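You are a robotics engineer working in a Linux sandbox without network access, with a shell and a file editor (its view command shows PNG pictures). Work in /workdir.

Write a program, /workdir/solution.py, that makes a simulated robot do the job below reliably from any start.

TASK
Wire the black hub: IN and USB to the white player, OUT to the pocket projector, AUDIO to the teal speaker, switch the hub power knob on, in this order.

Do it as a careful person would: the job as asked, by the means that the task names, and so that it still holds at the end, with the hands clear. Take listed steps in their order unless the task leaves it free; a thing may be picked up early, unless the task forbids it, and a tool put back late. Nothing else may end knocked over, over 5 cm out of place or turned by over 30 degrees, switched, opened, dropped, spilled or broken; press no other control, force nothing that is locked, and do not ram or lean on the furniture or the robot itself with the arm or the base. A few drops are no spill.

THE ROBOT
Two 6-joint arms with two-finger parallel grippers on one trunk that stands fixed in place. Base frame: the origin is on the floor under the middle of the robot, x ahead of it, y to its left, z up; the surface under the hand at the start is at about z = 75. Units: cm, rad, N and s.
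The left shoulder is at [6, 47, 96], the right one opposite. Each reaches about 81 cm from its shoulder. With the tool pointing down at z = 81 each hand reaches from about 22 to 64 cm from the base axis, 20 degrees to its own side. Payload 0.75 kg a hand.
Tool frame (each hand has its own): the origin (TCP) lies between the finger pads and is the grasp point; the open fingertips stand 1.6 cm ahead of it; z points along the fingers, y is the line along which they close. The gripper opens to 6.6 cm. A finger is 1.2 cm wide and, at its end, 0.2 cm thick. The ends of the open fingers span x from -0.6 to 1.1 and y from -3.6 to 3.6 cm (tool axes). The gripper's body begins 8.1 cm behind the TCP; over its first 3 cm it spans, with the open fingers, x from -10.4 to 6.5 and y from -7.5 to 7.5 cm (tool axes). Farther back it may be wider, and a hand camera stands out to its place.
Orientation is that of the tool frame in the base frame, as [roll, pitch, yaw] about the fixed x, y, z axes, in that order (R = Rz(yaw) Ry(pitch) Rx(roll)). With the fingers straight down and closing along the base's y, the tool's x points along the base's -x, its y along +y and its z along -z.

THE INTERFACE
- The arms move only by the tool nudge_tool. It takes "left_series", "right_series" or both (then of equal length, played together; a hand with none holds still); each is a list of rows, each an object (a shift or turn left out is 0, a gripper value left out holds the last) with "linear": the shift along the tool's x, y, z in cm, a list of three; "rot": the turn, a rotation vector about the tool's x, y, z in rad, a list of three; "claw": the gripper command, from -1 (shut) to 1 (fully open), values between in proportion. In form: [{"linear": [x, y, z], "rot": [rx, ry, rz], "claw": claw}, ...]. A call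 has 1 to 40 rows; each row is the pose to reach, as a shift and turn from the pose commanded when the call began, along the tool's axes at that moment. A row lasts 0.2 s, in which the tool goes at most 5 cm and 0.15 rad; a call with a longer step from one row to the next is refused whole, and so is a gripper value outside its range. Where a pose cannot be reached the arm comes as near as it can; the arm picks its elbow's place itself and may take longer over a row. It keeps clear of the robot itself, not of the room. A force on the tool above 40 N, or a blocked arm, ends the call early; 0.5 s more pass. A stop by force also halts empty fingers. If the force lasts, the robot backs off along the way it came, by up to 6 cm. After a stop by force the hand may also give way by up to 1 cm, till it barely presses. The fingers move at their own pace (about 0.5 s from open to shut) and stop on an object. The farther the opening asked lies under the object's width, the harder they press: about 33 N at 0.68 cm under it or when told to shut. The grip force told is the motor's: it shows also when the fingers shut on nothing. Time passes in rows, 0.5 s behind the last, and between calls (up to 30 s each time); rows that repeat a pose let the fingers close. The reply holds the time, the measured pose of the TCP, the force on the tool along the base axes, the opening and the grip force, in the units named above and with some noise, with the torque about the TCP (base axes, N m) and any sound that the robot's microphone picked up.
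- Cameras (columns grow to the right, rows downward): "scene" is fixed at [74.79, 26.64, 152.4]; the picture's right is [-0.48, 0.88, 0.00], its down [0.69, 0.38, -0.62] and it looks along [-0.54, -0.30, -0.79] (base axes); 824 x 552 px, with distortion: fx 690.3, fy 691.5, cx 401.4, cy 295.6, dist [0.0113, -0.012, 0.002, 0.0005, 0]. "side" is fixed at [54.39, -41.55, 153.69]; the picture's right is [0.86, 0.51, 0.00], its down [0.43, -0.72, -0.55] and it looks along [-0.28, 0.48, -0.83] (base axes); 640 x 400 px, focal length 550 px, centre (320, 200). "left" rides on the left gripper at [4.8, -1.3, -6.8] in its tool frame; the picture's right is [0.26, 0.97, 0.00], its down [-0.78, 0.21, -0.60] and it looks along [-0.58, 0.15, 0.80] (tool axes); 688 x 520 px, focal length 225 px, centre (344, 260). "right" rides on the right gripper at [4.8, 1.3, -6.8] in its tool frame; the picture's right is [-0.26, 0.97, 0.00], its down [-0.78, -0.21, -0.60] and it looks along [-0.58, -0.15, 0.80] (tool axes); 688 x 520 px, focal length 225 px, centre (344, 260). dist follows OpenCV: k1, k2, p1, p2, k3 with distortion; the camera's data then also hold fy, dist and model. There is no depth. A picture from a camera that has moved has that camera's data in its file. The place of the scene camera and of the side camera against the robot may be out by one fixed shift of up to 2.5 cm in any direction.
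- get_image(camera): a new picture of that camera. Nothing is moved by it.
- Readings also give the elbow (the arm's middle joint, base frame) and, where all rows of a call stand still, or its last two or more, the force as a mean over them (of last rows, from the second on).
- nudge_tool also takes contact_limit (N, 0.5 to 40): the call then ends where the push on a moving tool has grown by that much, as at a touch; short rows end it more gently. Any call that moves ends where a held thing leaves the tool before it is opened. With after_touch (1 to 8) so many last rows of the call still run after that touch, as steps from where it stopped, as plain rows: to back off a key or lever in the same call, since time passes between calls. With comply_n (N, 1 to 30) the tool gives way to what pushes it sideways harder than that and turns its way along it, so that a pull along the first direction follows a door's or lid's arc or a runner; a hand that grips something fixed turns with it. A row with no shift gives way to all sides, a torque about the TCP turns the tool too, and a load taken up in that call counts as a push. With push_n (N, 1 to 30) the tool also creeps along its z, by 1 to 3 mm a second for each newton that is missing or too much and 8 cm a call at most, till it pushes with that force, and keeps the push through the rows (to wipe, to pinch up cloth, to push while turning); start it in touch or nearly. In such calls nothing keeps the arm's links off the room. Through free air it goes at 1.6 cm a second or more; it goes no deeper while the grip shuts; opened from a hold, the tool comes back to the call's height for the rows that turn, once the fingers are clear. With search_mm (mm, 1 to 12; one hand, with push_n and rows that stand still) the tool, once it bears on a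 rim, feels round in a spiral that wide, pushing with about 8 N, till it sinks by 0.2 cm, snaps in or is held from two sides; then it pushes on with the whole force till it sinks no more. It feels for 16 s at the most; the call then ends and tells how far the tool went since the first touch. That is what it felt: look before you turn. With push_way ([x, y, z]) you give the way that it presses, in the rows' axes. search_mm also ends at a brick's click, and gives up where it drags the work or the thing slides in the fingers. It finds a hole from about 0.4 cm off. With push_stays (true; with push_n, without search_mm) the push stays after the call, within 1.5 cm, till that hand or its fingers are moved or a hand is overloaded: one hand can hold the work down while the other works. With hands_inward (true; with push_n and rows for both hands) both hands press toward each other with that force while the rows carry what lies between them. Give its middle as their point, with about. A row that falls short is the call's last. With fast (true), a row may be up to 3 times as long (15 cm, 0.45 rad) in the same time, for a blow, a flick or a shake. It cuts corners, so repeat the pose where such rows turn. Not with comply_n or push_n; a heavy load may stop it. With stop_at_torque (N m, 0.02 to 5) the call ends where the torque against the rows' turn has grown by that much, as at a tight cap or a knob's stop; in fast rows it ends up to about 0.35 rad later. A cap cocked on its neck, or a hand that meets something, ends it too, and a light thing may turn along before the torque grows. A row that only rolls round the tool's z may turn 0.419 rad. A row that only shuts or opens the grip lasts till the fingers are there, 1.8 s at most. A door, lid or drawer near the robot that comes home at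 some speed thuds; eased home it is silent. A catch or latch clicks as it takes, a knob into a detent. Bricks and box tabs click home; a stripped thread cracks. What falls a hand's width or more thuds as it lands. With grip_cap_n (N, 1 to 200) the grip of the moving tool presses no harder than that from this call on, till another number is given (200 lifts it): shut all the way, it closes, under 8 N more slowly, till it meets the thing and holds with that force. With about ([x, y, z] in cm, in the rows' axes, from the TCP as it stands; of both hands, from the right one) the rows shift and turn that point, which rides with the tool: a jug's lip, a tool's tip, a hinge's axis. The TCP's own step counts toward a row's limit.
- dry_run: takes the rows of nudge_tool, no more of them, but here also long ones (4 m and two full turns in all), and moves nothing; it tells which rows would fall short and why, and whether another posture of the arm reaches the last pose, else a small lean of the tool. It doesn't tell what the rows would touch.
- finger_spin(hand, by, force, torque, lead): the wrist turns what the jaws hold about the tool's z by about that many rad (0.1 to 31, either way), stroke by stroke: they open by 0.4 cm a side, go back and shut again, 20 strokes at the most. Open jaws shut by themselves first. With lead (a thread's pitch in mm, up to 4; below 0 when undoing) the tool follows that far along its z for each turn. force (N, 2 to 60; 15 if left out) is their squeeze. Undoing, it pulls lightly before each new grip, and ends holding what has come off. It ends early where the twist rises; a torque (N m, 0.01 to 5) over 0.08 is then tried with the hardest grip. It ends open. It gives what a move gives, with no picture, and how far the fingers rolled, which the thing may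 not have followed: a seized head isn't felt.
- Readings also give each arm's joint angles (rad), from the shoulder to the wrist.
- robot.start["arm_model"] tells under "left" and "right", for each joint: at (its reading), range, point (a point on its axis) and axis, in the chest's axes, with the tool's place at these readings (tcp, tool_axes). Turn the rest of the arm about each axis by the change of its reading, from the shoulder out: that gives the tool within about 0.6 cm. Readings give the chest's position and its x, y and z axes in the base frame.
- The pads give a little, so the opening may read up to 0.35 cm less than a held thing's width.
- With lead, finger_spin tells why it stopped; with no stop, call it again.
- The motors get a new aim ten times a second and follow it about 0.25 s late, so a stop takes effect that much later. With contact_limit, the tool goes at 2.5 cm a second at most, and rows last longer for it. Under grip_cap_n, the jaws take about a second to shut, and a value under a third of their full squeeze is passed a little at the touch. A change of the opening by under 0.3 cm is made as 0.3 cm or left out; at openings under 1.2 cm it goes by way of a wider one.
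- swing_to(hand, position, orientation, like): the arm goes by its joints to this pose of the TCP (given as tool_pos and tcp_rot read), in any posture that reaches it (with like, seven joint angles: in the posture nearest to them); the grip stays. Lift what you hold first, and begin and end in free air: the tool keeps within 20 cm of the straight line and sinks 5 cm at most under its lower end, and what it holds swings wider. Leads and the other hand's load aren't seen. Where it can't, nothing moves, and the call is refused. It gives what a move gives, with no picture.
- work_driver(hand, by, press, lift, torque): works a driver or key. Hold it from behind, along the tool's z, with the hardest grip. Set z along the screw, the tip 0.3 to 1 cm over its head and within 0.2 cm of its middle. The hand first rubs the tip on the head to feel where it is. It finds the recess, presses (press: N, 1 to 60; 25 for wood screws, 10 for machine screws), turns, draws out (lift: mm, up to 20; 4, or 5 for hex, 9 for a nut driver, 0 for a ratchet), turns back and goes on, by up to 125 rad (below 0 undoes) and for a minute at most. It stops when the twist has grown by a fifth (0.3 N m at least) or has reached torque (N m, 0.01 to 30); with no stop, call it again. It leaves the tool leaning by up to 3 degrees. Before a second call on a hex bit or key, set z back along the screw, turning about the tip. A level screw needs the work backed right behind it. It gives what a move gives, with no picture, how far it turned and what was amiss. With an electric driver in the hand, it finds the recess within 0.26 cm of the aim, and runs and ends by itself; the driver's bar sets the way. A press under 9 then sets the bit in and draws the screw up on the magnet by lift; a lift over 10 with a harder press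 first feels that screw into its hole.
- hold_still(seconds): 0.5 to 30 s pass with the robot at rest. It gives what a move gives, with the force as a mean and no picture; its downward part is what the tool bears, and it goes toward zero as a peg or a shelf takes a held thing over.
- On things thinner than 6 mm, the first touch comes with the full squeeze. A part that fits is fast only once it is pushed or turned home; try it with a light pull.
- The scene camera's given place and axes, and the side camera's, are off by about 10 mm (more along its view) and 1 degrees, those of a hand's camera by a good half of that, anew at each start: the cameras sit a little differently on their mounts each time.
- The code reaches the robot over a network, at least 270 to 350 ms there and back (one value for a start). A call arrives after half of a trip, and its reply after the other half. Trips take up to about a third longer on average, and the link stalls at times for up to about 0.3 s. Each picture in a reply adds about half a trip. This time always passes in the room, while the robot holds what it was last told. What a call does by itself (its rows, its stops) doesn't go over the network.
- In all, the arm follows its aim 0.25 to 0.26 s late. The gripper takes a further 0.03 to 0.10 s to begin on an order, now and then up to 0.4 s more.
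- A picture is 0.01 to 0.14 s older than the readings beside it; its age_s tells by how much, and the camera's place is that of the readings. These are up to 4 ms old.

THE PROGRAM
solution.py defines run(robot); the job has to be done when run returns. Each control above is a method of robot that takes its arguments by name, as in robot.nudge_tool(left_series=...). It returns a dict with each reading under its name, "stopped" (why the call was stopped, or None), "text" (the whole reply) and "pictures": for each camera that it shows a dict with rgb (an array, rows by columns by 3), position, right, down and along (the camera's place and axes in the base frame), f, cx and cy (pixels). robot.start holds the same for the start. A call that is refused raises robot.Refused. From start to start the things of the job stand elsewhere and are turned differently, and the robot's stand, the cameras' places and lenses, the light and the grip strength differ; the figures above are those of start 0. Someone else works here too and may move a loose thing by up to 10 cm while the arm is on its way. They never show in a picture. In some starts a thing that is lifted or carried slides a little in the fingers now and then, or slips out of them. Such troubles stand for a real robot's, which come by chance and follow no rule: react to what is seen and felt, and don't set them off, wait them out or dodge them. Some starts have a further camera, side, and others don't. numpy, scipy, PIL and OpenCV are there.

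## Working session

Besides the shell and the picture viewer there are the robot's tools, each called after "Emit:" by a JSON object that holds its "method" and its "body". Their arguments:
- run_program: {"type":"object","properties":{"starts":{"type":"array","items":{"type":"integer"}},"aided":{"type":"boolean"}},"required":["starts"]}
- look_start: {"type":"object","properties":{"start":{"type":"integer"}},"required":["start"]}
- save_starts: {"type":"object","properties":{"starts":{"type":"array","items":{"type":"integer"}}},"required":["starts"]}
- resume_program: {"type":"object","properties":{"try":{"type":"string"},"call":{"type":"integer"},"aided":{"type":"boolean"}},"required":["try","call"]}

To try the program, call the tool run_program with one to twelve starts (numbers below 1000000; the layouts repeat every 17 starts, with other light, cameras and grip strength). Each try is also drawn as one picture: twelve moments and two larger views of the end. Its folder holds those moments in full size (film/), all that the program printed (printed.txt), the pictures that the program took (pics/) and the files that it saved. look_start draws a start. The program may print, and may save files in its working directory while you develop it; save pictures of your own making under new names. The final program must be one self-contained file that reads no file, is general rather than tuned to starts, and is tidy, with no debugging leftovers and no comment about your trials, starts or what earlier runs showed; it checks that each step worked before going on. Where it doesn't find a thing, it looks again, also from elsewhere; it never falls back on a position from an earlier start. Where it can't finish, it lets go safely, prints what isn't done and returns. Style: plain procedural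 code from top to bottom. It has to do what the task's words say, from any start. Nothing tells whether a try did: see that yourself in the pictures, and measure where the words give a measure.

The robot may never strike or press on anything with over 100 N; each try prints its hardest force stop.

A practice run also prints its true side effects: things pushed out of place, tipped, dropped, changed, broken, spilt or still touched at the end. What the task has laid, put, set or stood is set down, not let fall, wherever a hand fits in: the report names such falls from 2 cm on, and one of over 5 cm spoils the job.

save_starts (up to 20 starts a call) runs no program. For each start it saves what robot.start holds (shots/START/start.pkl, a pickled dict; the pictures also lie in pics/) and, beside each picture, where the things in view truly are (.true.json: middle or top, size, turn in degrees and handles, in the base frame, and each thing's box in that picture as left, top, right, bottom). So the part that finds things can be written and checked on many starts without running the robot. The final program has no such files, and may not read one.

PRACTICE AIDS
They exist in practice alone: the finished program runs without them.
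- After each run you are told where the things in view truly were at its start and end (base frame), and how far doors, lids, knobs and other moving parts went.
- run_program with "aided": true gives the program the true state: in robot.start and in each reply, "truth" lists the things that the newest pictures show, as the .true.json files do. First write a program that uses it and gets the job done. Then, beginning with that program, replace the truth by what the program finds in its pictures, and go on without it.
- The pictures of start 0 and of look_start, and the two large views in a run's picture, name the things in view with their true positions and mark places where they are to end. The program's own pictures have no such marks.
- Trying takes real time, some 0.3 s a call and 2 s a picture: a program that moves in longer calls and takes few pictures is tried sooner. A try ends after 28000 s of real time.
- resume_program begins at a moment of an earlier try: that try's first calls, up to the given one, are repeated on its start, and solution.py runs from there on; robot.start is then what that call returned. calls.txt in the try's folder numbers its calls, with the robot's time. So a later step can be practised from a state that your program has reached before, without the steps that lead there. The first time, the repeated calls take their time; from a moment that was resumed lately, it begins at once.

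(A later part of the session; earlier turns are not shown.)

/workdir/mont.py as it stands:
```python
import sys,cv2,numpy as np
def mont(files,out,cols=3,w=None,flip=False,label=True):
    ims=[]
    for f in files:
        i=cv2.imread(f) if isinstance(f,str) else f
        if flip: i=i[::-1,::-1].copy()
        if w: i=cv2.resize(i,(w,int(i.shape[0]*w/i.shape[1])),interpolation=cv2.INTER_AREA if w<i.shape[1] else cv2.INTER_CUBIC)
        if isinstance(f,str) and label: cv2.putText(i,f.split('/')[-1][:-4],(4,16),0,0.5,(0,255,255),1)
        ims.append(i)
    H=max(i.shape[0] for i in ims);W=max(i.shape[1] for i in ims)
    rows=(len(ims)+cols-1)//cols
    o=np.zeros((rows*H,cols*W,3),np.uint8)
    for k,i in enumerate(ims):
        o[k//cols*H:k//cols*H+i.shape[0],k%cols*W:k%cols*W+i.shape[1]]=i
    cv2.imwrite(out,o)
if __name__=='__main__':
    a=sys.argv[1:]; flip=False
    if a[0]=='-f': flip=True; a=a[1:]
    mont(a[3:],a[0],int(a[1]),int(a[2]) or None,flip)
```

Emit:
{"method": "run_program", "body": {"starts": [392,393,394,395,396,417,418,419,420,421,422,423]}}

```text
start 392: the program ran to its end; ended at 721 s after 439 calls; force stops 0; side effects: none; picture: runs/045_start392/film.png
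truly, at the start (base frame, cm): red video lead middle [42.2, 3.2, 75.3]; red video plug middle [40.5, 16.3, 75.6], turned 27.0 degrees; red video plug middle [36.8, 14.4, 75.6], turned 27.0 degrees; white power lead middle [33.5, 17.7, 75.3]; white power plug middle [38.0, 30.2, 75.5], turned -1.0 degrees; white power plug middle [33.8, 30.3, 75.5], turned -1.0 degrees; blue video lead middle [39.7, -9.4, 75.3]; blue video plug middle [42.4, -22.3, 75.6], turned 165.0 degrees; blue video plug middle [38.4, -21.3, 75.6], turned 165.0 degrees; green audio lead middle [27.7, -10.6, 75.3]; green audio plug middle [32.8, -22.8, 75.6], turned -167.0 degrees; green audio plug middle [28.7, -23.8, 75.6], turned -167.0 degrees; hub power knob middle [52.0, 4.0, 82.0], turned to 0.0 degrees (shut 0.0, open 90.0)
truly, at the end (base frame, cm): red video lead middle [32.9, 14.0, 77.3]; red video plug middle [45.0, 6.5, 79.6], turned -90.0 degrees; red video plug middle [45.0, 20.3, 79.6], turned -90.0 degrees; white power lead middle [33.0, 19.5, 77.3]; white power plug middle [45.0, 11.5, 79.6], turned -90.0 degrees; white power plug middle [45.1, 25.7, 79.6], turned -90.0 degrees; blue video lead middle [34.6, -6.2, 77.5]; blue video plug middle [45.0, -13.5, 79.6], turned -90.0 degrees; blue video plug middle [45.0, 1.5, 79.6], turned -90.0 degrees; green audio lead middle [35.6, -13.6, 77.4]; green audio plug middle [45.3, -26.4, 79.6], turned -92.0 degrees; green audio plug middle [45.3, -3.5, 79.6], turned -90.0 degrees; hub power knob middle [52.0, 4.0, 82.0], turned to 90.0 degrees (shut 0.0, open 90.0); purple swab tube middle [32.5, 57.5, 78.7], turned -90.0 degrees
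truly, parts that move: hub power knob turns from 0 (shut) to 90 (open) degrees: 0 at the start, 0 to 90 on the way, 90 at the end

start 393: the program ran to its end; ended at 730 s after 460 calls; force stops 0; side effects: none; picture: runs/045_start393/film.png
truly, at the start (base frame, cm): red video lead middle [42.6, 2.8, 75.3]; red video plug middle [47.0, 14.9, 75.6], turned -10.0 degrees; red video plug middle [43.0, 15.9, 75.6], turned -11.0 degrees; white power lead middle [38.6, 14.9, 75.3]; white power plug middle [47.4, 24.7, 75.5], turned -27.0 degrees; white power plug middle [43.6, 26.6, 75.5], turned -27.0 degrees; blue video lead middle [43.9, -22.8, 75.4]; blue video plug middle [47.1, -35.3, 75.6], turned -173.0 degrees; blue video plug middle [42.9, -35.8, 75.6], turned -173.0 degrees; green audio lead middle [45.2, -11.4, 76.0]; green audio plug middle [38.3, -22.5, 75.6], turned -29.0 degrees; green audio plug middle [35.0, -18.7, 75.6], turned -65.0 degrees; hub power knob middle [57.0, -1.0, 82.0], turned to 0.0 degrees (shut 0.0, open 90.0)
truly, at the end (base frame, cm): red video lead middle [38.8, 8.3, 77.5]; red video plug middle [50.0, 15.3, 79.6], turned -90.0 degrees; red video plug middle [50.0, 1.5, 79.6], turned -91.0 degrees; white power lead middle [38.9, 13.9, 77.6]; white power plug middle [50.0, 20.7, 79.6], turned -90.0 degrees; white power plug middle [50.0, 6.5, 79.6], turned -90.0 degrees; blue video lead middle [40.9, -14.0, 77.4]; blue video plug middle [50.0, -18.5, 79.6], turned -90.0 degrees; blue video plug middle [50.0, -3.6, 79.6], turned -89.0 degrees; green audio lead middle [39.5, -18.2, 78.2]; green audio plug middle [50.3, -31.5, 79.6], turned 90.0 degrees; green audio plug middle [50.3, -8.5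, 79.6], turned 90.0 degrees; hub power knob middle [57.0, -1.0, 82.0], turned to 90.0 degrees (shut 0.0, open 90.0); purple swab tube middle [37.5, 52.5, 78.7], turned -90.0 degrees; blue spray bottle middle [34.5, 58.0, 79.1], turned -90.0 degrees; green lens brush middle [37.5, 63.2, 79.4], turned -90.0 degrees
truly, parts that move: hub power knob turns from 0 (shut) to 90 (open) degrees: 0 at the start, 0 to 90 on the way, 90 at the end

start 394: the program ran to its end; ended at 813 s after 490 calls; force stops 0; side effects: none; picture: runs/045_start394/film.png
truly, at the start (base frame, cm): red video lead middle [47.1, 10.2, 75.3]; red video plug middle [47.2, 23.2, 75.6], turned 9.0 degrees; red video plug middle [43.1, 22.5, 75.6], turned 9.0 degrees; white power lead middle [31.8, -0.2, 75.3]; white power plug middle [37.1, 11.7, 75.5], turned -15.0 degrees; white power plug middle [33.0, 12.8, 75.5], turned -15.0 degrees; blue video lead middle [43.3, -20.3, 75.4]; blue video plug middle [46.8, -32.7, 75.6], turned -174.0 degrees; blue video plug middle [42.7, -33.3, 75.6], turned -174.0 degrees; green audio lead middle [40.7, -17.5, 75.6]; green audio plug middle [38.0, -30.8, 75.6], turned 164.0 degrees; green audio plug middle [33.6, -28.4, 75.6], turned 159.0 degrees; hub power knob middle [57.0, -1.0, 82.0], turned to 0.0 degrees (shut 0.0, open 90.0)
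truly, at the end (base frame, cm): red video lead middle [42.3, 13.5, 78.9]; red video plug middle [50.0, 1.5, 79.6], turned -91.0 degrees; red video plug middle [50.0, 15.4, 79.6], turned -94.0 degrees; white power lead middle [38.7, 13.6, 77.4]; white power plug middle [50.0, 20.7, 79.5], turned -90.0 degrees; white power plug middle [50.0, 6.5, 79.6], turned -91.0 degrees; blue video lead middle [40.8, -13.4, 77.2]; blue video plug middle [50.0, -18.5, 79.6], turned -91.0 degrees; blue video plug middle [50.0, -3.5, 79.6], turned -90.0 degrees; green audio lead middle [39.6, -18.4, 78.5]; green audio plug middle [50.3, -8.5, 79.6], turned -90.0 degrees; green audio plug middle [50.3, -31.5, 79.6], turned 90.0 degrees; hub power knob middle [57.0, -1.0, 82.0], turned to 90.0 degrees (shut 0.0, open 90.0); purple swab tube middle [37.5, 52.5, 78.7], turned -90.0 degrees; blue spray bottle middle [34.5, 58.0, 79.1], turned -90.0 degrees; green lens brush middle [37.5, 63.2, 79.4], turned -90.0 degrees
truly, parts that move: hub power knob turns from 0 (shut) to 90 (open) degrees: 0 at the start, 0 to 90 on the way, 90 at the end
hub USB: the plug has turned in the fingers

start 395: the program ran to its end; ended at 790 s after 465 calls; force stops 0; side effects: none; picture: runs/045_start395/film.png
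truly, at the start (base frame, cm): red video lead middle [46.5, 5.3, 75.3]; red video plug middle [47.7, 18.2, 75.6], turned 4.0 degrees; red video plug middle [43.5, 17.9, 75.6], turned 4.0 degrees; white power lead middle [39.1, 13.4, 75.3]; white power plug middle [37.9, 26.4, 75.5], turned 15.0 degrees; white power plug middle [33.8, 25.3, 75.5], turned 15.0 degrees; blue video lead middle [45.7, -19.1, 75.3]; blue video plug middle [47.7, -31.9, 75.6], turned 179.0 degrees; blue video plug middle [43.5, -31.9, 75.6], turned 179.0 degrees; green audio lead middle [32.6, -14.0, 75.3]; green audio plug middle [36.2, -26.7, 75.6], turned -174.0 degrees; green audio plug middle [32.0, -27.2, 75.6], turned -174.0 degrees; hub power knob middle [57.0, -1.0, 82.0], turned to 0.0 degrees (shut 0.0, open 90.0)
truly, at the end (base frame, cm): red video lead middle [38.8, 8.6, 77.4]; red video plug middle [50.0, 15.3, 79.6], turned -90.0 degrees; red video plug middle [50.0, 1.6, 79.6], turned -91.0 degrees; white power lead middle [38.0, 13.1, 77.3]; white power plug middle [50.0, 6.5, 79.6], turned -91.0 degrees; white power plug middle [50.0, 20.7, 79.6], turned -90.0 degrees; blue video lead middle [39.4, -11.7, 77.5]; blue video plug middle [50.0, -18.5, 79.5], turned -91.0 degrees; blue video plug middle [50.0, -3.6, 79.6], turned -89.0 degrees; green audio lead middle [40.6, -18.7, 77.4]; green audio plug middle [50.3, -31.5, 79.6], turned -91.0 degrees; green audio plug middle [50.3, -8.5, 79.6], turned -90.0 degrees; hub power knob middle [57.0, -1.0, 82.0], turned to 90.0 degrees (shut 0.0, open 90.0); purple swab tube middle [37.5, 52.5, 78.7], turned -90.0 degrees; blue spray bottle middle [34.5, 58.0, 79.1], turned -90.0 degrees; green lens brush middle [37.5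, 63.2, 79.4], turned -90.0 degrees
truly, parts that move: hub power knob turns from 0 (shut) to 90 (open) degrees: 0 at the start, 0 to 90 on the way, 90 at the end

start 396: the program ran to its end; ended at 673 s after 421 calls; force stops 0; side effects: none; picture: runs/045_start396/film.png
truly, at the start (base frame, cm): red video lead middle [41.6, 6.4, 78.4]; red video plug middle [41.3, 16.4, 75.6], turned 16.0 degrees; red video plug middle [37.2, 15.3, 75.6], turned 16.0 degrees; white power lead middle [30.2, 18.7, 75.3]; white power plug middle [36.2, 30.2, 75.5], turned -18.0 degrees; white power plug middle [32.2, 31.5, 75.5], turned -18.0 degrees; blue video lead middle [38.6, -16.2, 75.3]; blue video plug middle [41.3, -28.4, 75.6], turned 180.0 degrees; blue video plug middle [37.2, -29.6, 75.6], turned -178.0 degrees; green audio lead middle [37.2, -6.7, 75.4]; green audio plug middle [38.3, -20.0, 75.6], turned 180.0 degrees; green audio plug middle [34.7, -19.6, 75.6], turned 179.0 degrees; hub power knob middle [52.0, 4.0, 82.0], turned to 0.0 degrees (shut 0.0, open 90.0)
truly, at the end (base frame, cm): red video lead middle [35.2, 14.0, 79.3]; red video plug middle [45.0, 6.5, 79.6], turned -90.0 degrees; red video plug middle [45.0, 20.3, 79.6], turned -90.0 degrees; white power lead middle [33.8, 18.6, 77.6]; white power plug middle [45.0, 25.7, 79.6], turned -90.0 degrees; white power plug middle [45.0, 11.5, 79.6], turned -90.0 degrees; blue video lead middle [35.3, -7.5, 77.5]; blue video plug middle [45.0, -13.5, 79.6], turned -90.0 degrees; blue video plug middle [45.0, 1.4, 79.6], turned -88.0 degrees; green audio lead middle [35.9, -14.1, 78.0]; green audio plug middle [45.3, -26.5, 79.6], turned -91.0 degrees; green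 audio plug middle [45.3, -3.5, 79.6], turned -89.0 degrees; hub power knob middle [52.0, 4.0, 82.0], turned to 90.0 degrees (shut 0.0, open 90.0); purple swab tube middle [32.5, 57.5, 78.7], turned -90.0 degrees; blue spray bottle middle [29.5, 63.0, 79.1], turned -90.0 degrees; green lens brush middle [32.5, 68.2, 79.4], turned -90.0 degrees
truly, parts that move: hub power knob turns from 0 (shut) to 90 (open) degrees: 0 at the start, 0 to 90 on the way, 90 at the end

start 417: the program ran to its end; ended at 1087 s after 682 calls; force stops 0; side effects: none; picture: runs/045_start417/film.png
truly, at the start (base frame, cm): red video lead middle [38.3, 11.4, 75.4]; red video plug middle [42.0, 23.9, 75.6], turned -7.0 degrees; red video plug middle [37.8, 24.4, 75.6], turned -7.0 degrees; white power lead middle [43.5, 24.1, 77.8]; white power plug middle [41.3, 36.6, 75.5], turned 31.0 degrees; white power plug middle [37.7, 34.4, 75.5], turned 31.0 degrees; blue video lead middle [39.8, -2.3, 75.4]; blue video plug middle [40.8, -15.3, 75.6], turned 176.0 degrees; blue video plug middle [36.7, -14.9, 75.6], turned 174.0 degrees; green audio lead middle [29.6, 2.1, 75.3]; green audio plug middle [30.9, -11.1, 75.6], turned 177.0 degrees; green audio plug middle [26.7, -10.8, 75.6], turned 177.0 degrees; hub power knob middle [52.0, 9.0, 82.0], turned to 0.0 degrees (shut 0.0, open 90.0); video lead plug middle [62.0, -2.0, 75.5], turned 0.0 degrees
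truly, at the end (base frame, cm): red video lead middle [35.5, 15.1, 77.7]; red video plug middle [45.0, 25.2, 79.6], turned -88.0 degrees; red video plug middle [45.0, 11.6, 79.6], turned -91.0 degrees; white power lead middle [40.7, 18.8, 77.4]; white power plug middle [45.0, 30.7, 79.6], turned -90.0 degrees; white power plug middle [45.0, 16.5, 79.6], turned 90.0 degrees; blue video lead middle [35.7, 2.3, 77.8]; blue video plug middle [45.0, -8.4, 79.6], turned -92.0 degrees; blue video plug middle [45.0, 6.5, 79.6], turned -89.0 degrees; green audio lead middle [33.9, -10.1, 77.4]; green audio plug middle [45.3, 1.5, 79.6], turned -90.0 degrees; green audio plug middle [45.3, -21.5, 79.6], turned -90.0 degrees; hub power knob middle [52.0, 9.0, 82.0], turned to 90.0 degrees (shut 0.0, open 90.0); purple swab tube middle [32.5, 62.5, 78.7], turned -90.0 degrees; blue spray bottle middle [29.5, 68.0, 79.1], turned -90.0 degrees
truly, parts that move: hub power knob turns from 0 (shut) to 90 (open) degrees: 0 at the start, 0 to 90 on the way, 90 at the end; focus ring turns from 0 (shut) to 120 (open) degrees: 20 at the start, 20 to 20 on the way, 20 at the end; top desk pedestal drawer slides from 0 (shut) to 455 (open) mm: 0 at the start, 0 to 0 on the way, 0 at the end
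hub USB: the fingers closed to 0.00 cm
player USB: the plug did not go into player USB

start 418: the program ran to its end; ended at 780 s after 471 calls; force stops 0; side effects: none; picture: runs/045_start418/film.png
truly, at the start (base frame, cm): red video lead middle [41.9, 10.8, 75.3]; red video plug middle [42.3, 23.8, 75.6], turned 8.0 degrees; red video plug middle [38.1, 23.2, 75.6], turned 8.0 degrees; white power lead middle [34.6, 19.5, 75.3]; white power plug middle [35.6, 32.6, 75.5], turned 9.0 degrees; white power plug middle [31.4, 31.9, 75.5], turned 9.0 degrees; blue video lead middle [39.7, -7.0, 75.3]; blue video plug middle [41.2, -20.1, 75.6], turned 166.0 degrees; blue video plug middle [37.1, -19.1, 75.6], turned 166.0 degrees; green audio lead middle [24.6, -9.8, 74.8]; green audio plug middle [31.7, -20.8, 75.6], turned -155.0 degrees; green audio plug middle [27.9, -22.6, 75.6], turned -155.0 degrees; hub power knob middle [52.0, 4.0, 82.0], turned to 0.0 degrees (shut 0.0, open 90.0)
truly, at the end (base frame, cm): red video lead middle [33.1, 12.8, 77.3]; red video plug middle [45.0, 6.5, 79.6], turned -91.0 degrees; red video plug middle [45.0, 20.3, 79.6], turned -90.0 degrees; white power lead middle [32.9, 18.9, 77.3]; white power plug middle [45.0, 11.5, 79.6], turned -91.0 degrees; white power plug middle [45.0, 25.7, 79.6], turned -90.0 degrees; blue video lead middle [34.1, -5.5, 77.4]; blue video plug middle [45.0, -13.5, 79.6], turned -90.0 degrees; blue video plug middle [45.0, 1.5, 79.6], turned -90.0 degrees; green audio lead middle [35.7, -14.9, 77.7]; green audio plug middle [45.2, -26.5, 79.6], turned -90.0 degrees; green audio plug middle [45.3, -3.5, 79.6], turned -89.0 degrees; hub power knob middle [52.0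, 4.0, 82.0], turned to 90.0 degrees (shut 0.0, open 90.0); purple swab tube middle [32.5, 57.5, 78.7], turned -90.0 degrees; blue spray bottle middle [29.5, 63.0, 79.1], turned -90.0 degrees; yellow cloth middle [45.9, 65.7, 76.6], its own corners [[45.9, 75.2, 75.1], [40.9, 67.6, 75.1], [41.4, 59.1, 76.1], [53.3, 69.7, 75.3]], 32% lying open
truly, parts that move: hub power knob turns from 0 (shut) to 90 (open) degrees: 0 at the start, 0 to 90 on the way, 90 at the end

start 419: the program ran to its end; ended at 711 s after 426 calls; force stops 0; side effects: none; picture: runs/045_start419/film.png
truly, at the start (base frame, cm): red video lead middle [37.9, -2.1, 75.4]; red video plug middle [42.5, 9.7, 75.6], turned -9.0 degrees; red video plug middle [38.1, 11.2, 75.6], turned -10.0 degrees; white power lead middle [38.6, 17.2, 75.3]; white power plug middle [42.8, 29.5, 75.5], turned -10.0 degrees; white power plug middle [38.6, 30.3, 75.5], turned -10.0 degrees; blue video lead middle [39.5, -12.1, 75.4]; blue video plug middle [41.3, -25.0, 75.6], turned 176.0 degrees; blue video plug middle [36.9, -24.7, 75.6], turned 179.0 degrees; green audio lead middle [36.9, -21.9, 75.4]; green audio plug middle [36.8, -35.2, 75.6], turned 170.0 degrees; green audio plug middle [32.7, -34.3, 75.6], turned 171.0 degrees; hub power knob middle [52.0, -1.0, 82.0], turned to 0.0 degrees (shut 0.0, open 90.0); video lead plug middle [62.0, -12.0, 75.5], turned 0.0 degrees; bit stand middle [67.5, 5.0, 75.8], turned -90.0 degrees
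truly, at the end (base frame, cm): red video lead middle [34.2, 4.2, 77.5]; red video plug middle [45.0, 1.4, 79.6], turned -88.0 degrees; red video plug middle [45.0, 15.3, 79.6], turned -89.0 degrees; white power lead middle [34.5, 12.7, 77.7]; white power plug middle [45.0, 20.7, 79.6], turned -90.0 degrees; white power plug middle [45.0, 6.5, 79.6], turned -91.0 degrees; blue video lead middle [35.2, -8.8, 77.5]; blue video plug middle [45.0, -18.5, 79.6], turned -91.0 degrees; blue video plug middle [45.0, -3.5, 79.6], turned -89.0 degrees; green audio lead middle [34.9, -17.5, 77.9]; green audio plug middle [45.3, -8.5, 79.6], turned -90.0 degrees; green audio plug middle [45.3, -31.5, 79.6], turned -90.0 degrees; hub power knob middle [52.0, -1.0, 82.0], turned to 90.0 degrees (shut 0.0, open 90.0); purple swab tube middle [32.5, 52.5, 78.7], turned -90.0 degrees; blue spray bottle middle [29.5, 58.0, 79.1], turned -90.0 degrees; yellow cloth middle [45.9, 60.7, 76.6], its own corners [[45.9, 70.2, 75.1], [40.9, 62.6, 75.1], [41.4, 54.1, 76.1], [53.3, 64.7, 75.3]], 32% lying open
truly, parts that move: hub power knob turns from 0 (shut) to 90 (open) degrees: 0 at the start, 0 to 90 on the way, 90 at the end; focus ring turns from 0 (shut) to 120 (open) degrees: 20 at the start, 20 to 20 on the way, 20 at the end

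start 420: the program ran to its end; ended at 681 s after 423 calls; force stops 0; side effects: none; picture: runs/045_start420/film.png
truly, at the start (base frame, cm): red video lead middle [42.5, 16.2, 75.3]; red video plug middle [41.9, 29.4, 75.6], turned 17.0 degrees; red video plug middle [37.9, 28.1, 75.6], turned 17.0 degrees; white power lead middle [30.1, 10.6, 75.3]; white power plug middle [33.4, 23.2, 75.5], turned -5.0 degrees; white power plug middle [29.2, 23.6, 75.5], turned -5.0 degrees; blue video lead middle [40.0, -11.3, 75.3]; blue video plug middle [42.6, -24.0, 75.6], turned -178.0 degrees; blue video plug middle [38.5, -24.2, 75.6], turned -178.0 degrees; green audio lead middle [25.2, -11.8, 75.1]; green audio plug middle [32.8, -22.6, 75.6], turned -154.0 degrees; green audio plug middle [29.0, -24.5, 75.6], turned -154.0 degrees; hub power knob middle [52.0, 4.0, 82.0], turned to 0.0 degrees (shut 0.0, open 90.0); cross-head screwdriver middle [72.5, 21.4, 76.1], turned 85.0 degrees; cross bit middle [67.5, 10.0, 77.1], turned -90.0 degrees; bit stand middle [67.5, 10.0, 75.8], turned -90.0 degrees
truly, at the end (base frame, cm): red video lead middle [32.9, 13.0, 77.4]; red video plug middle [45.0, 6.5, 79.6], turned -90.0 degrees; red video plug middle [45.0, 20.3, 79.6], turned -90.0 degrees; white power lead middle [32.8, 18.5, 77.5]; white power plug middle [45.0, 11.5, 79.6], turned -90.0 degrees; white power plug middle [45.1, 25.7, 79.6], turned -90.0 degrees; blue video lead middle [33.9, -6.1, 77.5]; blue video plug middle [45.0, -13.5, 79.6], turned -90.0 degrees; blue video plug middle [45.0, 1.5, 79.6], turned -90.0 degrees; green audio lead middle [34.8, -15.4, 78.0]; green audio plug middle [45.3, -26.5, 79.6], turned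 87.0 degrees; green audio plug middle [45.3, -3.5, 79.6], turned -89.0 degrees; hub power knob middle [52.0, 4.0, 82.0], turned to 90.0 degrees (shut 0.0, open 90.0); purple swab tube middle [32.5, 57.5, 78.7], turned -90.0 degrees; yellow cloth middle [45.9, 65.7, 76.6], its own corners [[45.9, 75.2, 75.1], [40.9, 67.6, 75.1], [41.4, 59.1, 76.1], [53.4, 69.7, 75.3]], 32% lying open
truly, parts that move: hub power knob turns from 0 (shut) to 90 (open) degrees: 0 at the start, 0 to 90 on the way, 90 at the end

start 421: the program ran to its end; ended at 694 s after 417 calls; force stops 0; side effects: none; picture: runs/045_start421/film.png
truly, at the start (base frame, cm): red video lead middle [39.2, 7.2, 75.3]; red video plug middle [42.7, 19.7, 75.6], turned -6.0 degrees; red video plug middle [38.5, 20.2, 75.6], turned -6.0 degrees; white power lead middle [33.8, 16.6, 75.3]; white power plug middle [39.8, 28.4, 75.5], turned -9.0 degrees; white power plug middle [35.6, 29.0, 75.5], turned -9.0 degrees; blue video lead middle [38.7, -16.3, 75.3]; blue video plug middle [41.8, -28.9, 75.6], turned -176.0 degrees; blue video plug middle [37.6, -29.2, 75.6], turned -176.0 degrees; green audio lead middle [27.5, -13.2, 75.3]; green audio plug middle [30.8, -26.0, 75.6], turned -175.0 degrees; green audio plug middle [26.6, -26.3, 75.6], turned -175.0 degrees; hub power knob middle [52.0, 4.0, 82.0], turned to 0.0 degrees (shut 0.0, open 90.0); cross bit middle [67.5, 10.0, 77.1], turned -90.0 degrees
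truly, at the end (base frame, cm): red video lead middle [33.8, 13.4, 77.5]; red video plug middle [45.0, 20.3, 79.6], turned -90.0 degrees; red video plug middle [45.0, 6.6, 79.6], turned -91.0 degrees; white power lead middle [33.9, 19.0, 77.5]; white power plug middle [45.0, 25.7, 79.6], turned -90.0 degrees; white power plug middle [45.0, 11.5, 79.6], turned -91.0 degrees; blue video lead middle [34.4, -6.5, 77.5]; blue video plug middle [45.0, -13.5, 79.6], turned -91.0 degrees; blue video plug middle [45.0, 1.4, 79.6], turned -89.0 degrees; green audio lead middle [35.6, -13.7, 77.5]; green audio plug middle [45.3, -26.5, 79.7], turned -90.0 degrees; green audio plug middle [45.3, -3.5, 79.6], turned -90.0 degrees; hub power knob middle [52.0, 4.0, 82.0], turned to 90.0 degrees (shut 0.0, open 90.0); purple swab tube middle [32.5, 57.5, 78.7], turned -90.0 degrees; yellow cloth middle [45.9, 65.7, 76.6], its own corners [[45.9, 75.2, 75.1], [40.9, 67.6, 75.1], [41.4, 59.1, 76.1], [53.3, 69.7, 75.3]], 32% lying open
truly, parts that move: hub power knob turns from 0 (shut) to 90 (open) degrees: 0 at the start, 0 to 90 on the way, 90 at the end

start 422: the program ran to its end; ended at 719 s after 433 calls; force stops 0; side effects: none; picture: runs/045_start422/film.png
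truly, at the start (base frame, cm): red video lead middle [46.7, -6.7, 75.4]; red video plug middle [45.5, 6.1, 75.6], turned 19.0 degrees; red video plug middle [40.5, 4.9, 75.6], turned 27.0 degrees; white power lead middle [39.6, 16.1, 75.3]; white power plug middle [45.2, 27.8, 75.5], turned -17.0 degrees; white power plug middle [41.2, 29.0, 75.5], turned -17.0 degrees; blue video lead middle [45.9, -11.3, 75.5]; blue video plug middle [47.0, -24.8, 75.6], turned 164.0 degrees; blue video plug middle [41.0, -23.0, 75.6], turned 178.0 degrees; green audio lead middle [39.9, -25.7, 75.3]; green audio plug middle [47.1, -36.2, 75.6], turned 165.0 degrees; green audio plug middle [43.0, -35.1, 75.6], turned 165.0 degrees; hub power knob middle [57.0, -1.0, 82.0], turned to 0.0 degrees (shut 0.0, open 90.0); video lead plug middle [67.0, -12.0, 75.5], turned 0.0 degrees
truly, at the end (base frame, cm): red video lead middle [38.6, 5.4, 77.5]; red video plug middle [50.0, 1.6, 79.6], turned -91.0 degrees; red video plug middle [50.0, 15.3, 79.6], turned -90.0 degrees; white power lead middle [38.8, 13.5, 77.6]; white power plug middle [50.0, 20.7, 79.6], turned -90.0 degrees; white power plug middle [50.0, 6.5, 79.6], turned -90.0 degrees; blue video lead middle [41.1, -7.2, 78.4]; blue video plug middle [50.0, -3.5, 79.6], turned -90.0 degrees; blue video plug middle [50.0, -18.5, 79.6], turned -91.0 degrees; green audio lead middle [39.6, -21.6, 77.8]; green audio plug middle [50.3, -8.5, 79.6], turned -90.0 degrees; green audio plug middle [50.3, -31.5, 79.6], turned -90.0 degrees; hub power knob middle [57.0, -1.0, 82.0], turned to 90.0 degrees (shut 0.0, open 90.0); purple swab tube middle [37.5, 52.5, 78.7], turned -90.0 degrees; blue spray bottle middle [34.5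, 58.0, 79.1], turned -90.0 degrees; yellow cloth middle [50.9, 60.7, 76.6], its own corners [[50.9, 70.2, 75.1], [45.9, 62.6, 75.1], [46.4, 54.1, 76.1], [58.3, 64.7, 75.3]], 32% lying open
truly, parts that move: hub power knob turns from 0 (shut) to 90 (open) degrees: 0 at the start, 0 to 90 on the way, 90 at the end; focus ring turns from 0 (shut) to 120 (open) degrees: 20 at the start, 20 to 20 on the way, 20 at the end

start 423: the program ran to its end; ended at 855 s after 501 calls; force stops 0; side effects: none; picture: runs/045_start423/film.png
truly, at the start (base frame, cm): red video lead middle [46.9, 6.7, 75.7]; red video plug middle [47.4, 20.4, 75.6], turned 5.0 degrees; red video plug middle [41.4, 18.1, 75.6], turned 10.0 degrees; white power lead middle [45.3, 26.7, 75.3]; white power plug middle [44.0, 39.6, 75.5], turned 15.0 degrees; white power plug middle [40.0, 38.5, 75.5], turned 15.0 degrees; blue video lead middle [47.4, -5.1, 75.3]; blue video plug middle [47.5, -18.0, 75.6], turned 164.0 degrees; blue video plug middle [43.1, -17.5, 75.6], turned 172.0 degrees; green audio lead middle [34.5, -11.2, 75.3]; green audio plug middle [39.0, -23.7, 75.6], turned -169.0 degrees; green audio plug middle [34.9, -24.4, 75.6], turned -169.0 degrees; hub power knob middle [57.0, 9.0, 82.0], turned to 0.0 degrees (shut 0.0, open 90.0); video lead plug middle [67.0, -2.1, 75.5], turned 0.0 degrees
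truly, at the end (base frame, cm): red video lead middle [39.5, 17.3, 77.5]; red video plug middle [50.0, 25.3, 79.6], turned -89.0 degrees; red video plug middle [50.0, 11.6, 79.6], turned -91.0 degrees; white power lead middle [44.6, 19.5, 77.4]; white power plug middle [50.1, 30.7, 79.6], turned -90.0 degrees; white power plug middle [50.0, 16.5, 79.6], turned -91.0 degrees; blue video lead middle [39.6, -0.7, 77.5]; blue video plug middle [50.0, -8.5, 79.6], turned -90.0 degrees; blue video plug middle [50.0, 6.5, 79.6], turned -89.0 degrees; green audio lead middle [40.8, -9.9, 77.7]; green audio plug middle [50.3, -21.5, 79.6], turned -90.0 degrees; green audio plug middle [50.3, 1.5, 79.6], turned -89.0 degrees; hub power knob middle [57.0, 9.0, 82.0], turned to 90.0 degrees (shut 0.0, open 90.0); purple swab tube middle [37.5, 62.5, 78.7], turned -90.0 degrees; blue spray bottle middle [34.5, 68.0, 79.1], turned -90.0 degrees
truly, parts that move: hub power knob turns from 0 (shut) to 90 (open) degrees: 0 at the start, 0 to 90 on the way, 90 at the end; top desk pedestal drawer slides from 0 (shut) to 455 (open) mm: 0 at the start, 0 to 0 on the way, 0 at the end
```

```bash
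cd /workdir; grep -n -i -E "open\(|pickle|truth|imwrite|imread|\.save|np\.load|trial|start [0-9]|earlier run|debug|TODO" solution.py; echo ---; grep -n "^import\|^from" solution.py; echo ---; grep -n "print(" solution.py; echo ---; sed -n 1,40p solution.py
```

```text
---
6:from contextlib import suppress
7:from functools import cache
8:from itertools import product
9:from types import SimpleNamespace
11:import cv2
12:import numpy as np
13:from scipy.optimize import lsq_linear
14:from scipy.spatial.transform import Rotation
---
1362:            print(f"{socket}: {miss}")
1467:        print(f"Stopped: {trouble}. Not done: {', '.join(undone + ['the power knob'])}.")
---
"""Wire the hub to the player, the projector and the speaker, then switch it on.

All places are in the board frame (cm): x = 0 is the devices' socket face and x runs into
them, y = 0 is the hub's middle and y runs to the left, z = 0 is the table top.
"""
from contextlib import suppress
from functools import cache
from itertools import product
from types import SimpleNamespace

import cv2
import numpy as np
from scipy.optimize import lsq_linear
from scipy.spatial.transform import Rotation

HANDS = ("left", "right")
SIDE = {"left": 1, "right": -1}
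OTHER = {"left": "right", "right": "left"}
X, Y, Z = np.eye(3)
TABLE_HEIGHT = 75.0
FULL_OPENING = 6.6

# Sockets: printed word, y, letter height, ink (1 light, -1 dark), height of the device.
SOCKETS = {
    "hub USB": ("USB", 7.5, 0.95, 1, 6.2),
    "hub IN": ("IN", 2.5, 0.95, 1, 6.2),
    "hub OUT": ("OUT", -2.5, 0.95, 1, 6.2),
    "hub AUDIO": ("AUDIO", -7.5, 0.88, 1, 6.2),
    "player USB": ("USB", 21.7, 0.95, -1, 6.2),
    "player VIDEO": ("VIDEO", 16.3, 0.9, -1, 6.2),
    "projector VIDEO": ("VIDEO", -17.5, 0.9, -1, 6.2),
    "speaker AUDIO": ("AUDIO", -30.53, 0.88, 1, 6.8),
}
SOCKET_Z = 4.6
# The job in its order: each lead's colour and its two sockets.
WIRING = (("red", "hub IN", "player VIDEO"), ("white", "hub USB", "player USB"),
          ("blue", "hub OUT", "projector VIDEO"), ("green", "hub AUDIO", "speaker AUDIO"))

S = SimpleNamespace()
```

View /workdir/runs/045_start417/film.png

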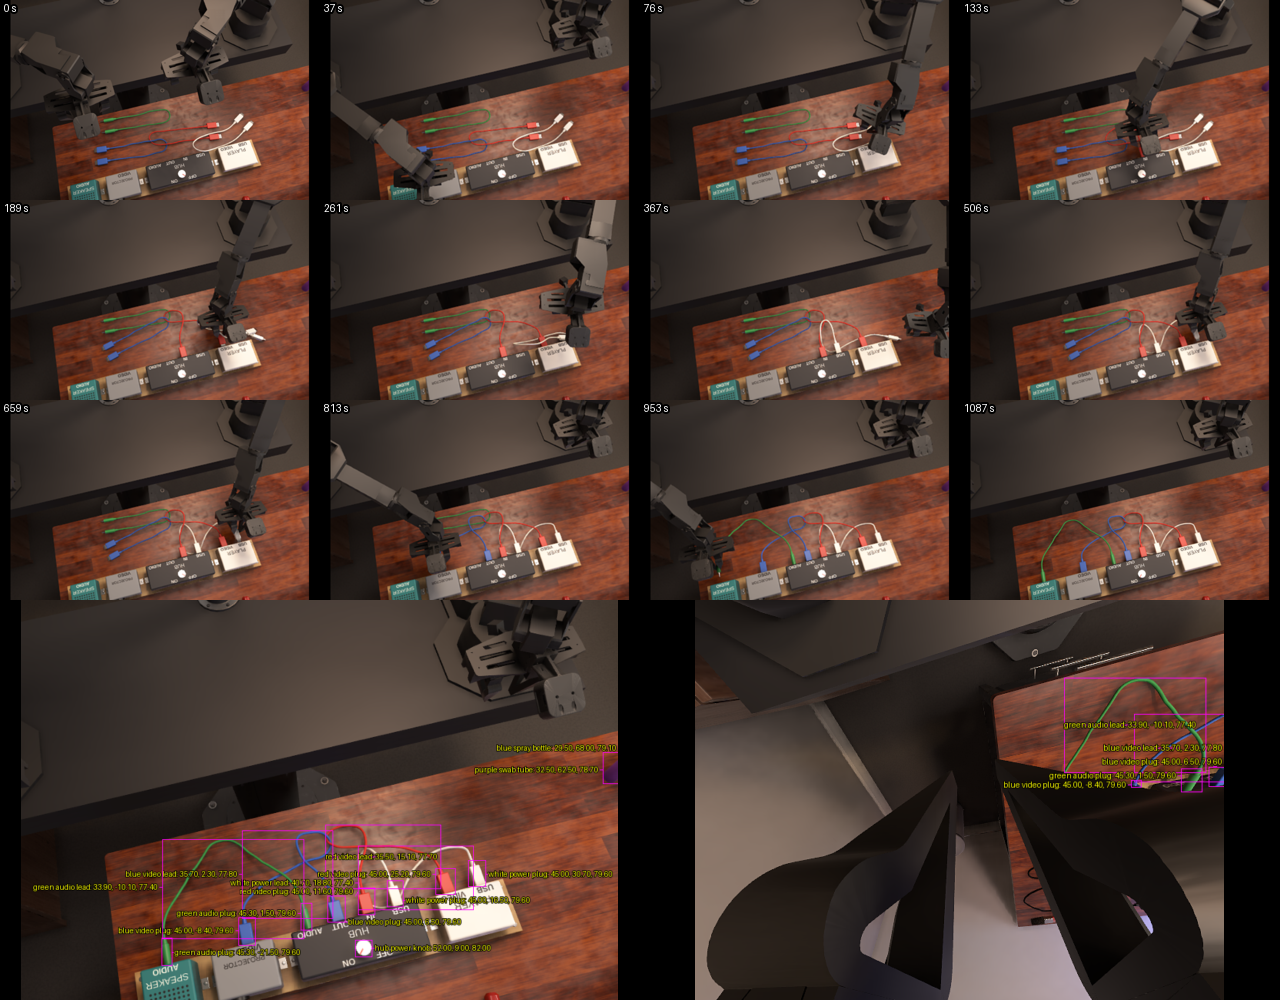

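View /workdir/runs/045_start393/film.png

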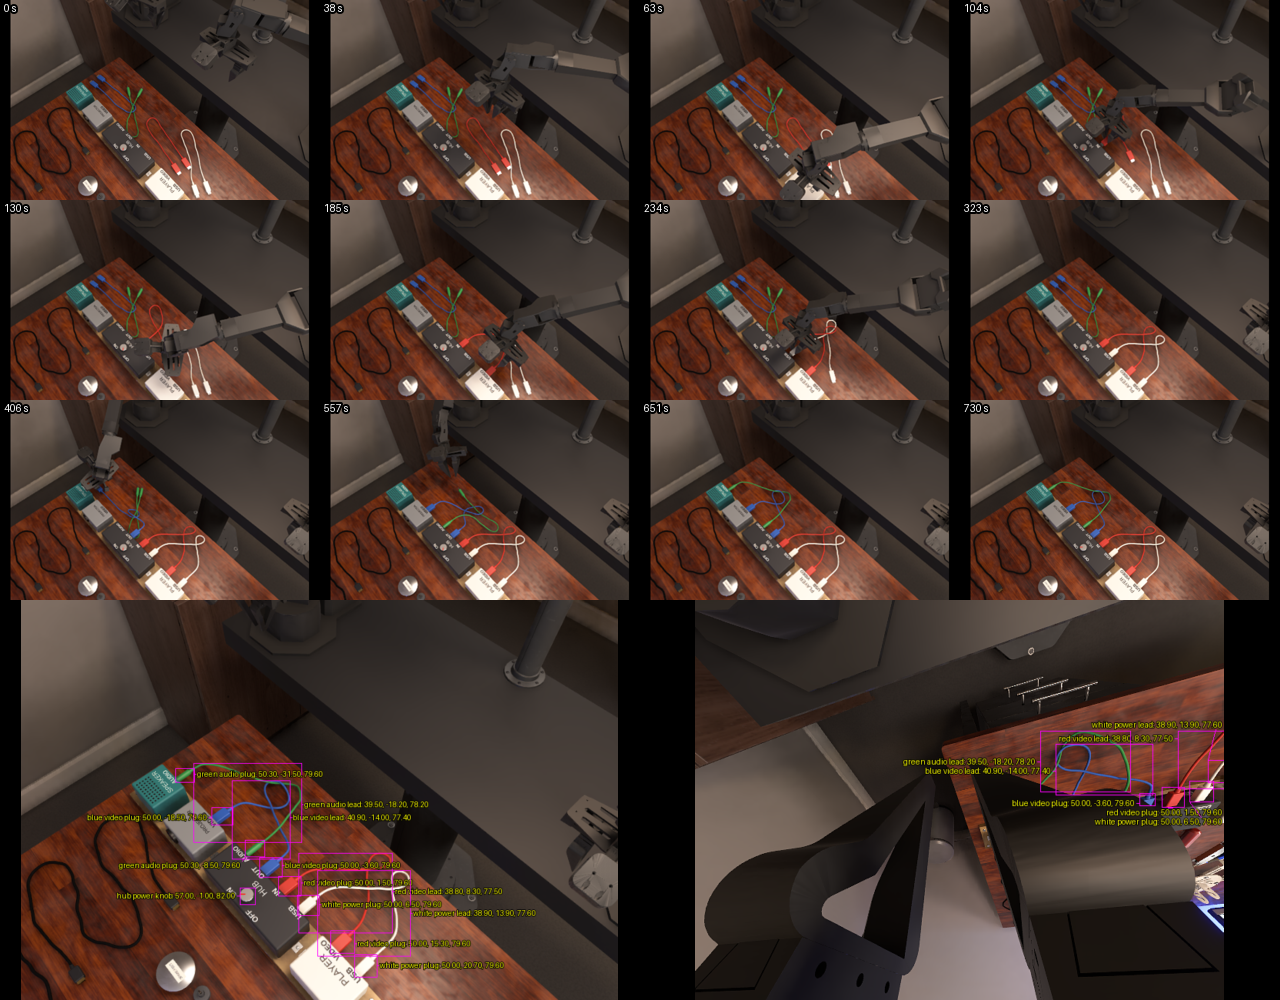

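```bash
cd /workdir && head -c 900 runs/045_start417/calls.txt; echo; echo ...; grep -i -c -E "thud|slip|left the|stopped|fell" runs/04[45]_start*/calls.txt; for d in runs/04[45]_start*; do if [ -s $d/printed.txt ]; then echo $d; cat $d/printed.txt; fi; cmp -s $d/solution.py solution.py || echo "differs $d"; done; sed -n 1335,1375p solution.py
```

```text
1 2.9 s nudge_tool
2 4.9 s nudge_tool
3 5.2 s get_image
4 7.5 s nudge_tool
5 7.8 s get_image
6 10.1 s nudge_tool
7 10.4 s get_image
8 12.8 s nudge_tool
9 13.1 s get_image
10 16.6 s nudge_tool
11 17.1 s get_image
12 22.5 s nudge_tool
13 22.8 s get_image
14 26.6 s nudge_tool
15 26.9 s get_image
16 30.6 s nudge_tool
17 31.0 s get_image
18 33.4 s nudge_tool
19 33.7 s get_image
20 36.7 s nudge_tool
21 37.1 s get_image
22 41.1 s nudge_tool
23 44.5 s nudge_tool
24 44.9 s get_image
25 47.2 s nudge_tool
26 47.5 s get_image
27 50.7 s nudge_tool
28 51.0 s get_image
29 56.0 s nudge_tool
30 56.3 s get_image
31 60.0 s nudge_tool
32 60.4 s get_image
33 64.0 s nudge_tool
34 64.3 s get_image
35 66.8 s nudge_tool
36 67.1 s get_image
37 69.9 s nudge_tool
38 70.2 s get_image
39 72.7 s nudge_tool
40 73.0 s get_image
41 76.4 s nudge_tool
42 76.7 s get_image
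43 79.2 s nudge_tool
44 79.6 s get_image
45 87.5 s n
...
runs/044_start380/calls.txt:0
runs/044_start381/calls.txt:0
runs/044_start382/calls.txt:0
runs/044_start383/calls.txt:0
runs/044_start384/calls.txt:0
runs/044_start385/calls.txt:0
runs/044_start386/calls.txt:0
runs/044_start387/calls.txt:0
runs/044_start388/calls.txt:0
runs/044_start389/calls.txt:0
runs/044_start390/calls.txt:0
runs/044_start391/calls.txt:0
runs/045_start392/calls.txt:0
runs/045_start393/calls.txt:0
runs/045_start394/calls.txt:0
runs/045_start395/calls.txt:0
runs/045_start396/calls.txt:0
runs/045_start417/calls.txt:0
runs/045_start418/calls.txt:0
runs/045_start419/calls.txt:0
runs/045_start420/calls.txt:0
runs/045_start421/calls.txt:0
runs/045_start422/calls.txt:0
runs/045_start423/calls.txt:0
runs/044_start389
hub OUT: the fingers closed to 0.00 cm
runs/045_start394
hub USB: the plug has turned in the fingers
runs/045_start417
hub USB: the fingers closed to 0.00 cm
player USB: the plug did not go into player USB
        gap = inspect(colour, socket)
        if gap is None:
            return False
        pressed_hard = S.shoves > 1
        S.home[socket] = S.home[socket] and gap < 0.35 or pressed_hard and gap < 0.15
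        if S.home[socket] and (gap < (0.16 if LEADS[colour].flat else 0.1) + 0.04 * S.shoves or pressed_hard):
            return True
        S.shoves += 1
        shove(colour, socket, max(gap, 0))
    raise Miss(f"the plug does not snap into {socket}")


def connect(colour, socket):
    """See to it that a plug of this lead sits in the socket."""
    S.done, S.grips, S.lays, S.shoves = [name for name in S.done if name != socket], [], [], 0
    for attempts_left in reversed(range(13)):
        try:
            clear_hand(colour, socket)
            if socket in S.home and secure(colour, socket):
                return S.done.append(socket)
            if not attempts_left:
                break
            S.home.pop(socket, None)
            S.shoves = 0
            if fetch(colour, socket):
                plug_in(colour, S.working, socket)
        except (Miss, S.robot.Refused) as miss:
            print(f"{socket}: {miss}")
    raise Trouble(f"no plug went into {socket}")


# ---------------------------------------------------------------- the knob

KNOB = np.array([5.15, 0, 7.8])
KNOB_ON = -np.pi / 4


def pointer_angle(view):
    """Direction of the red mark on the knob's top; None if it does not show."""
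    span = np.linspace(-1.5, 1.5, 61)
    spots = span + 1j * span[:, None]
```

```bash
cd /workdir && cat pw.py; ls runs/045_start417/pics/*.png | xargs -n1 basename | tr '\n' ' '; echo; awk '$2>=225 && $2<=700 && $4=="get_image"{printf "%s:%s ", $1, $2}' runs/045_start417/calls.txt; echo; grep -n "did not go into" -B22 solution.py | head -70
```

```text
# pw.py run cols width a-b : pictures of a clean run
import sys, glob, os, cv2
from mont import mont
run='runs/'+sys.argv[1]; ims=[]
for a in sys.argv[4:]:
    lo,hi=(map(int,a.split('-')) if '-' in a else (int(a),int(a)))
    for f in sorted(glob.glob(run+'/pics/*.png')):
        n=int(os.path.basename(f).split('_')[0])
        if lo<=n<=hi and n:
            im=cv2.imread(f); im=(im if os.environ.get('FULL') else im[40:400,130:560])[::-1,::-1].copy()
            cv2.putText(im,str(n),(4,24),0,0.9,(0,255,255),2); ims.append(im)
mont(ims,'v/a.png',int(sys.argv[2]),int(sys.argv[3]) or None); print(len(ims))
000_left.png 000_right.png 000_scene.png 000_side.png 003_right.png 006_right.png 008_right.png 011_right.png 014_right.png 017_right.png 019_right.png 022_right.png 024_right.png 027_right.png 031_left.png 033_left.png 036_left.png 039_left.png 041_left.png 044_left.png 046_left.png 049_left.png 051_left.png 054_left.png 056_left.png 059_left.png 065_left.png 067_left.png 070_left.png 072_left.png 075_left.png 100_left.png 102_left.png 105_left.png 107_left.png 110_left.png 115_left.png 118_left.png 120_left.png 122_left.png 125_left.png 141_left.png 156_left.png 172_left.png 194_left.png 196_left.png 199_left.png 201_left.png 203_left.png 206_left.png 211_left.png 218_left.png 220_left.png 222_left.png 225_left.png 230_left.png 232_left.png 234_left.png 237_left.png 239_left.png 261_left.png 263_left.png 266_left.png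 268_left.png 270_left.png 275_left.png 278_left.png 289_left.png 291_left.png 293_left.png 295_left.png 300_left.png 308_left.png 310_left.png 312_left.png 314_left.png 329_left.png 344_left.png 359_left.png 374_left.png 389_left.png 403_left.png 418_left.png 441_left.png 443_left.png 445_left.png 447_left.png 449_left.png 452_left.png 454_left.png 456_left.png 461_left.png 463_left.png 465_left.png 467_left.png 469_left.png 490_left.png 492_left.png 495_right.png 498_right.png 500_right.png 503_left.png 505_left.png 510_left.png 512_left.png 514_left.png 516_left.png 518_left.png 541_left.png 545_right.png 547_right.png 549_right.png 551_right.png 556_right.png 558_right.png 560_right.png 562_right.png 564_right.png 587_right.png 589_right.png 591_right.png 593_right.png 595_right.png 598_right.png 600_right.png 605_right.png 607_right.png 609_right.png 611_right.png 613_right.png 638_right.png 640_right.png 642_right.png 644_right.png 646_right.png 648_right.png 653_right.png 655_right.png 657_right.png 660_right.png 662_right.png 688_right.png 705_right.png 707_right.png 709_right.png 712_left.png 714_left.png 716_left.png 718_left.png 721_right.png 723_right.png 725_right.png 729_left.png 739_left.png 
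143:227.5 163:255.3 165:258.6 167:261.7 169:265.5 171:268.3 173:277.8 178:283.7 184:295.8 186:299.8 188:302.7 190:311.8 195:318.2 197:320.0 199:323.4 201:328.3 203:330.6 224:360.6 226:363.4 228:367.3 230:370.2 232:378.0 237:385.1 239:386.9 249:410.0 251:413.8 253:417.1 255:424.3 260:430.6 267:438.9 269:442.2 271:446.1 273:448.4 287:466.9 301:485.2 316:504.9 330:523.2 344:541.2 358:559.6 372:577.9 394:610.7 396:613.4 398:616.6 400:619.8 402:623.2 404:626.2 406:633.6 408:636.2 413:642.8 415:644.8 417:648.4 419:652.6 421:654.9 441:681.4 443:684.1 446:691.7 448:695.6 450:698.5 
1285-    return p, R
1286-
1287-
1288-def plug_in(colour, hand, socket):
1289-    """Bring the held plug before the socket and push it in, trying a little aside where it meets the rim."""
1290-    lead, rise = LEADS[colour], 0
1291-    stand_off = (lead.nose + 1.3) * X
1292-    approach = lead.nose + np.r_[0.9, 0.65, 0.45, 0.3, 0.17, np.arange(0.05, lead.rim - lead.nose - 0.05, -0.125)]
1293-    for height in (CARRY_HEIGHT - SOCKET_Z, 0):
1294-        p, R = home_pose(colour, hand, socket)
1295-        carry(hand, [(p - stand_off + height * Z, R)], 1.5)
1296-    for dy, dz in ((0, 0), (0, 0), (0, 0.13), (0, -0.13), (0.12, 0), (-0.12, 0), (0, 0.27), (0, -0.27)):
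1297-        p, R = home_pose(colour, hand, socket)
1298-        p = p + (0, dy, dz + rise)
1299-        S.snapped = S.home[socket] = False
1300-        correction = glide(hand, p, R, X, approach, lead.nose + 0.1)
1301-        gap = push(hand, p, R, correction, socket, range(3, 34, 3), lead.rim, 0.2)
1302-        if S.snapped or gap < lead.rim - 0.25 and gap_in(look(hand), colour, socket) is not None:
1303-            return let_go(hand, lead.width + 1.0)
1304-        # A nose that meets the face early lies farther along the camera's line of sight than it seemed, so also lower.
1305-        rise = 0.7 * np.clip(gap + lead.sunk - lead.nose, 0, 0.5)
1306-        carry(hand, [(p - stand_off, R)], 0.5)
1307:    raise Miss(f"the plug did not go into {socket}")
```

```bash
cd /workdir && python3 pw.py 045_start417 6 260 160-225 300-469
```

```text
37
```

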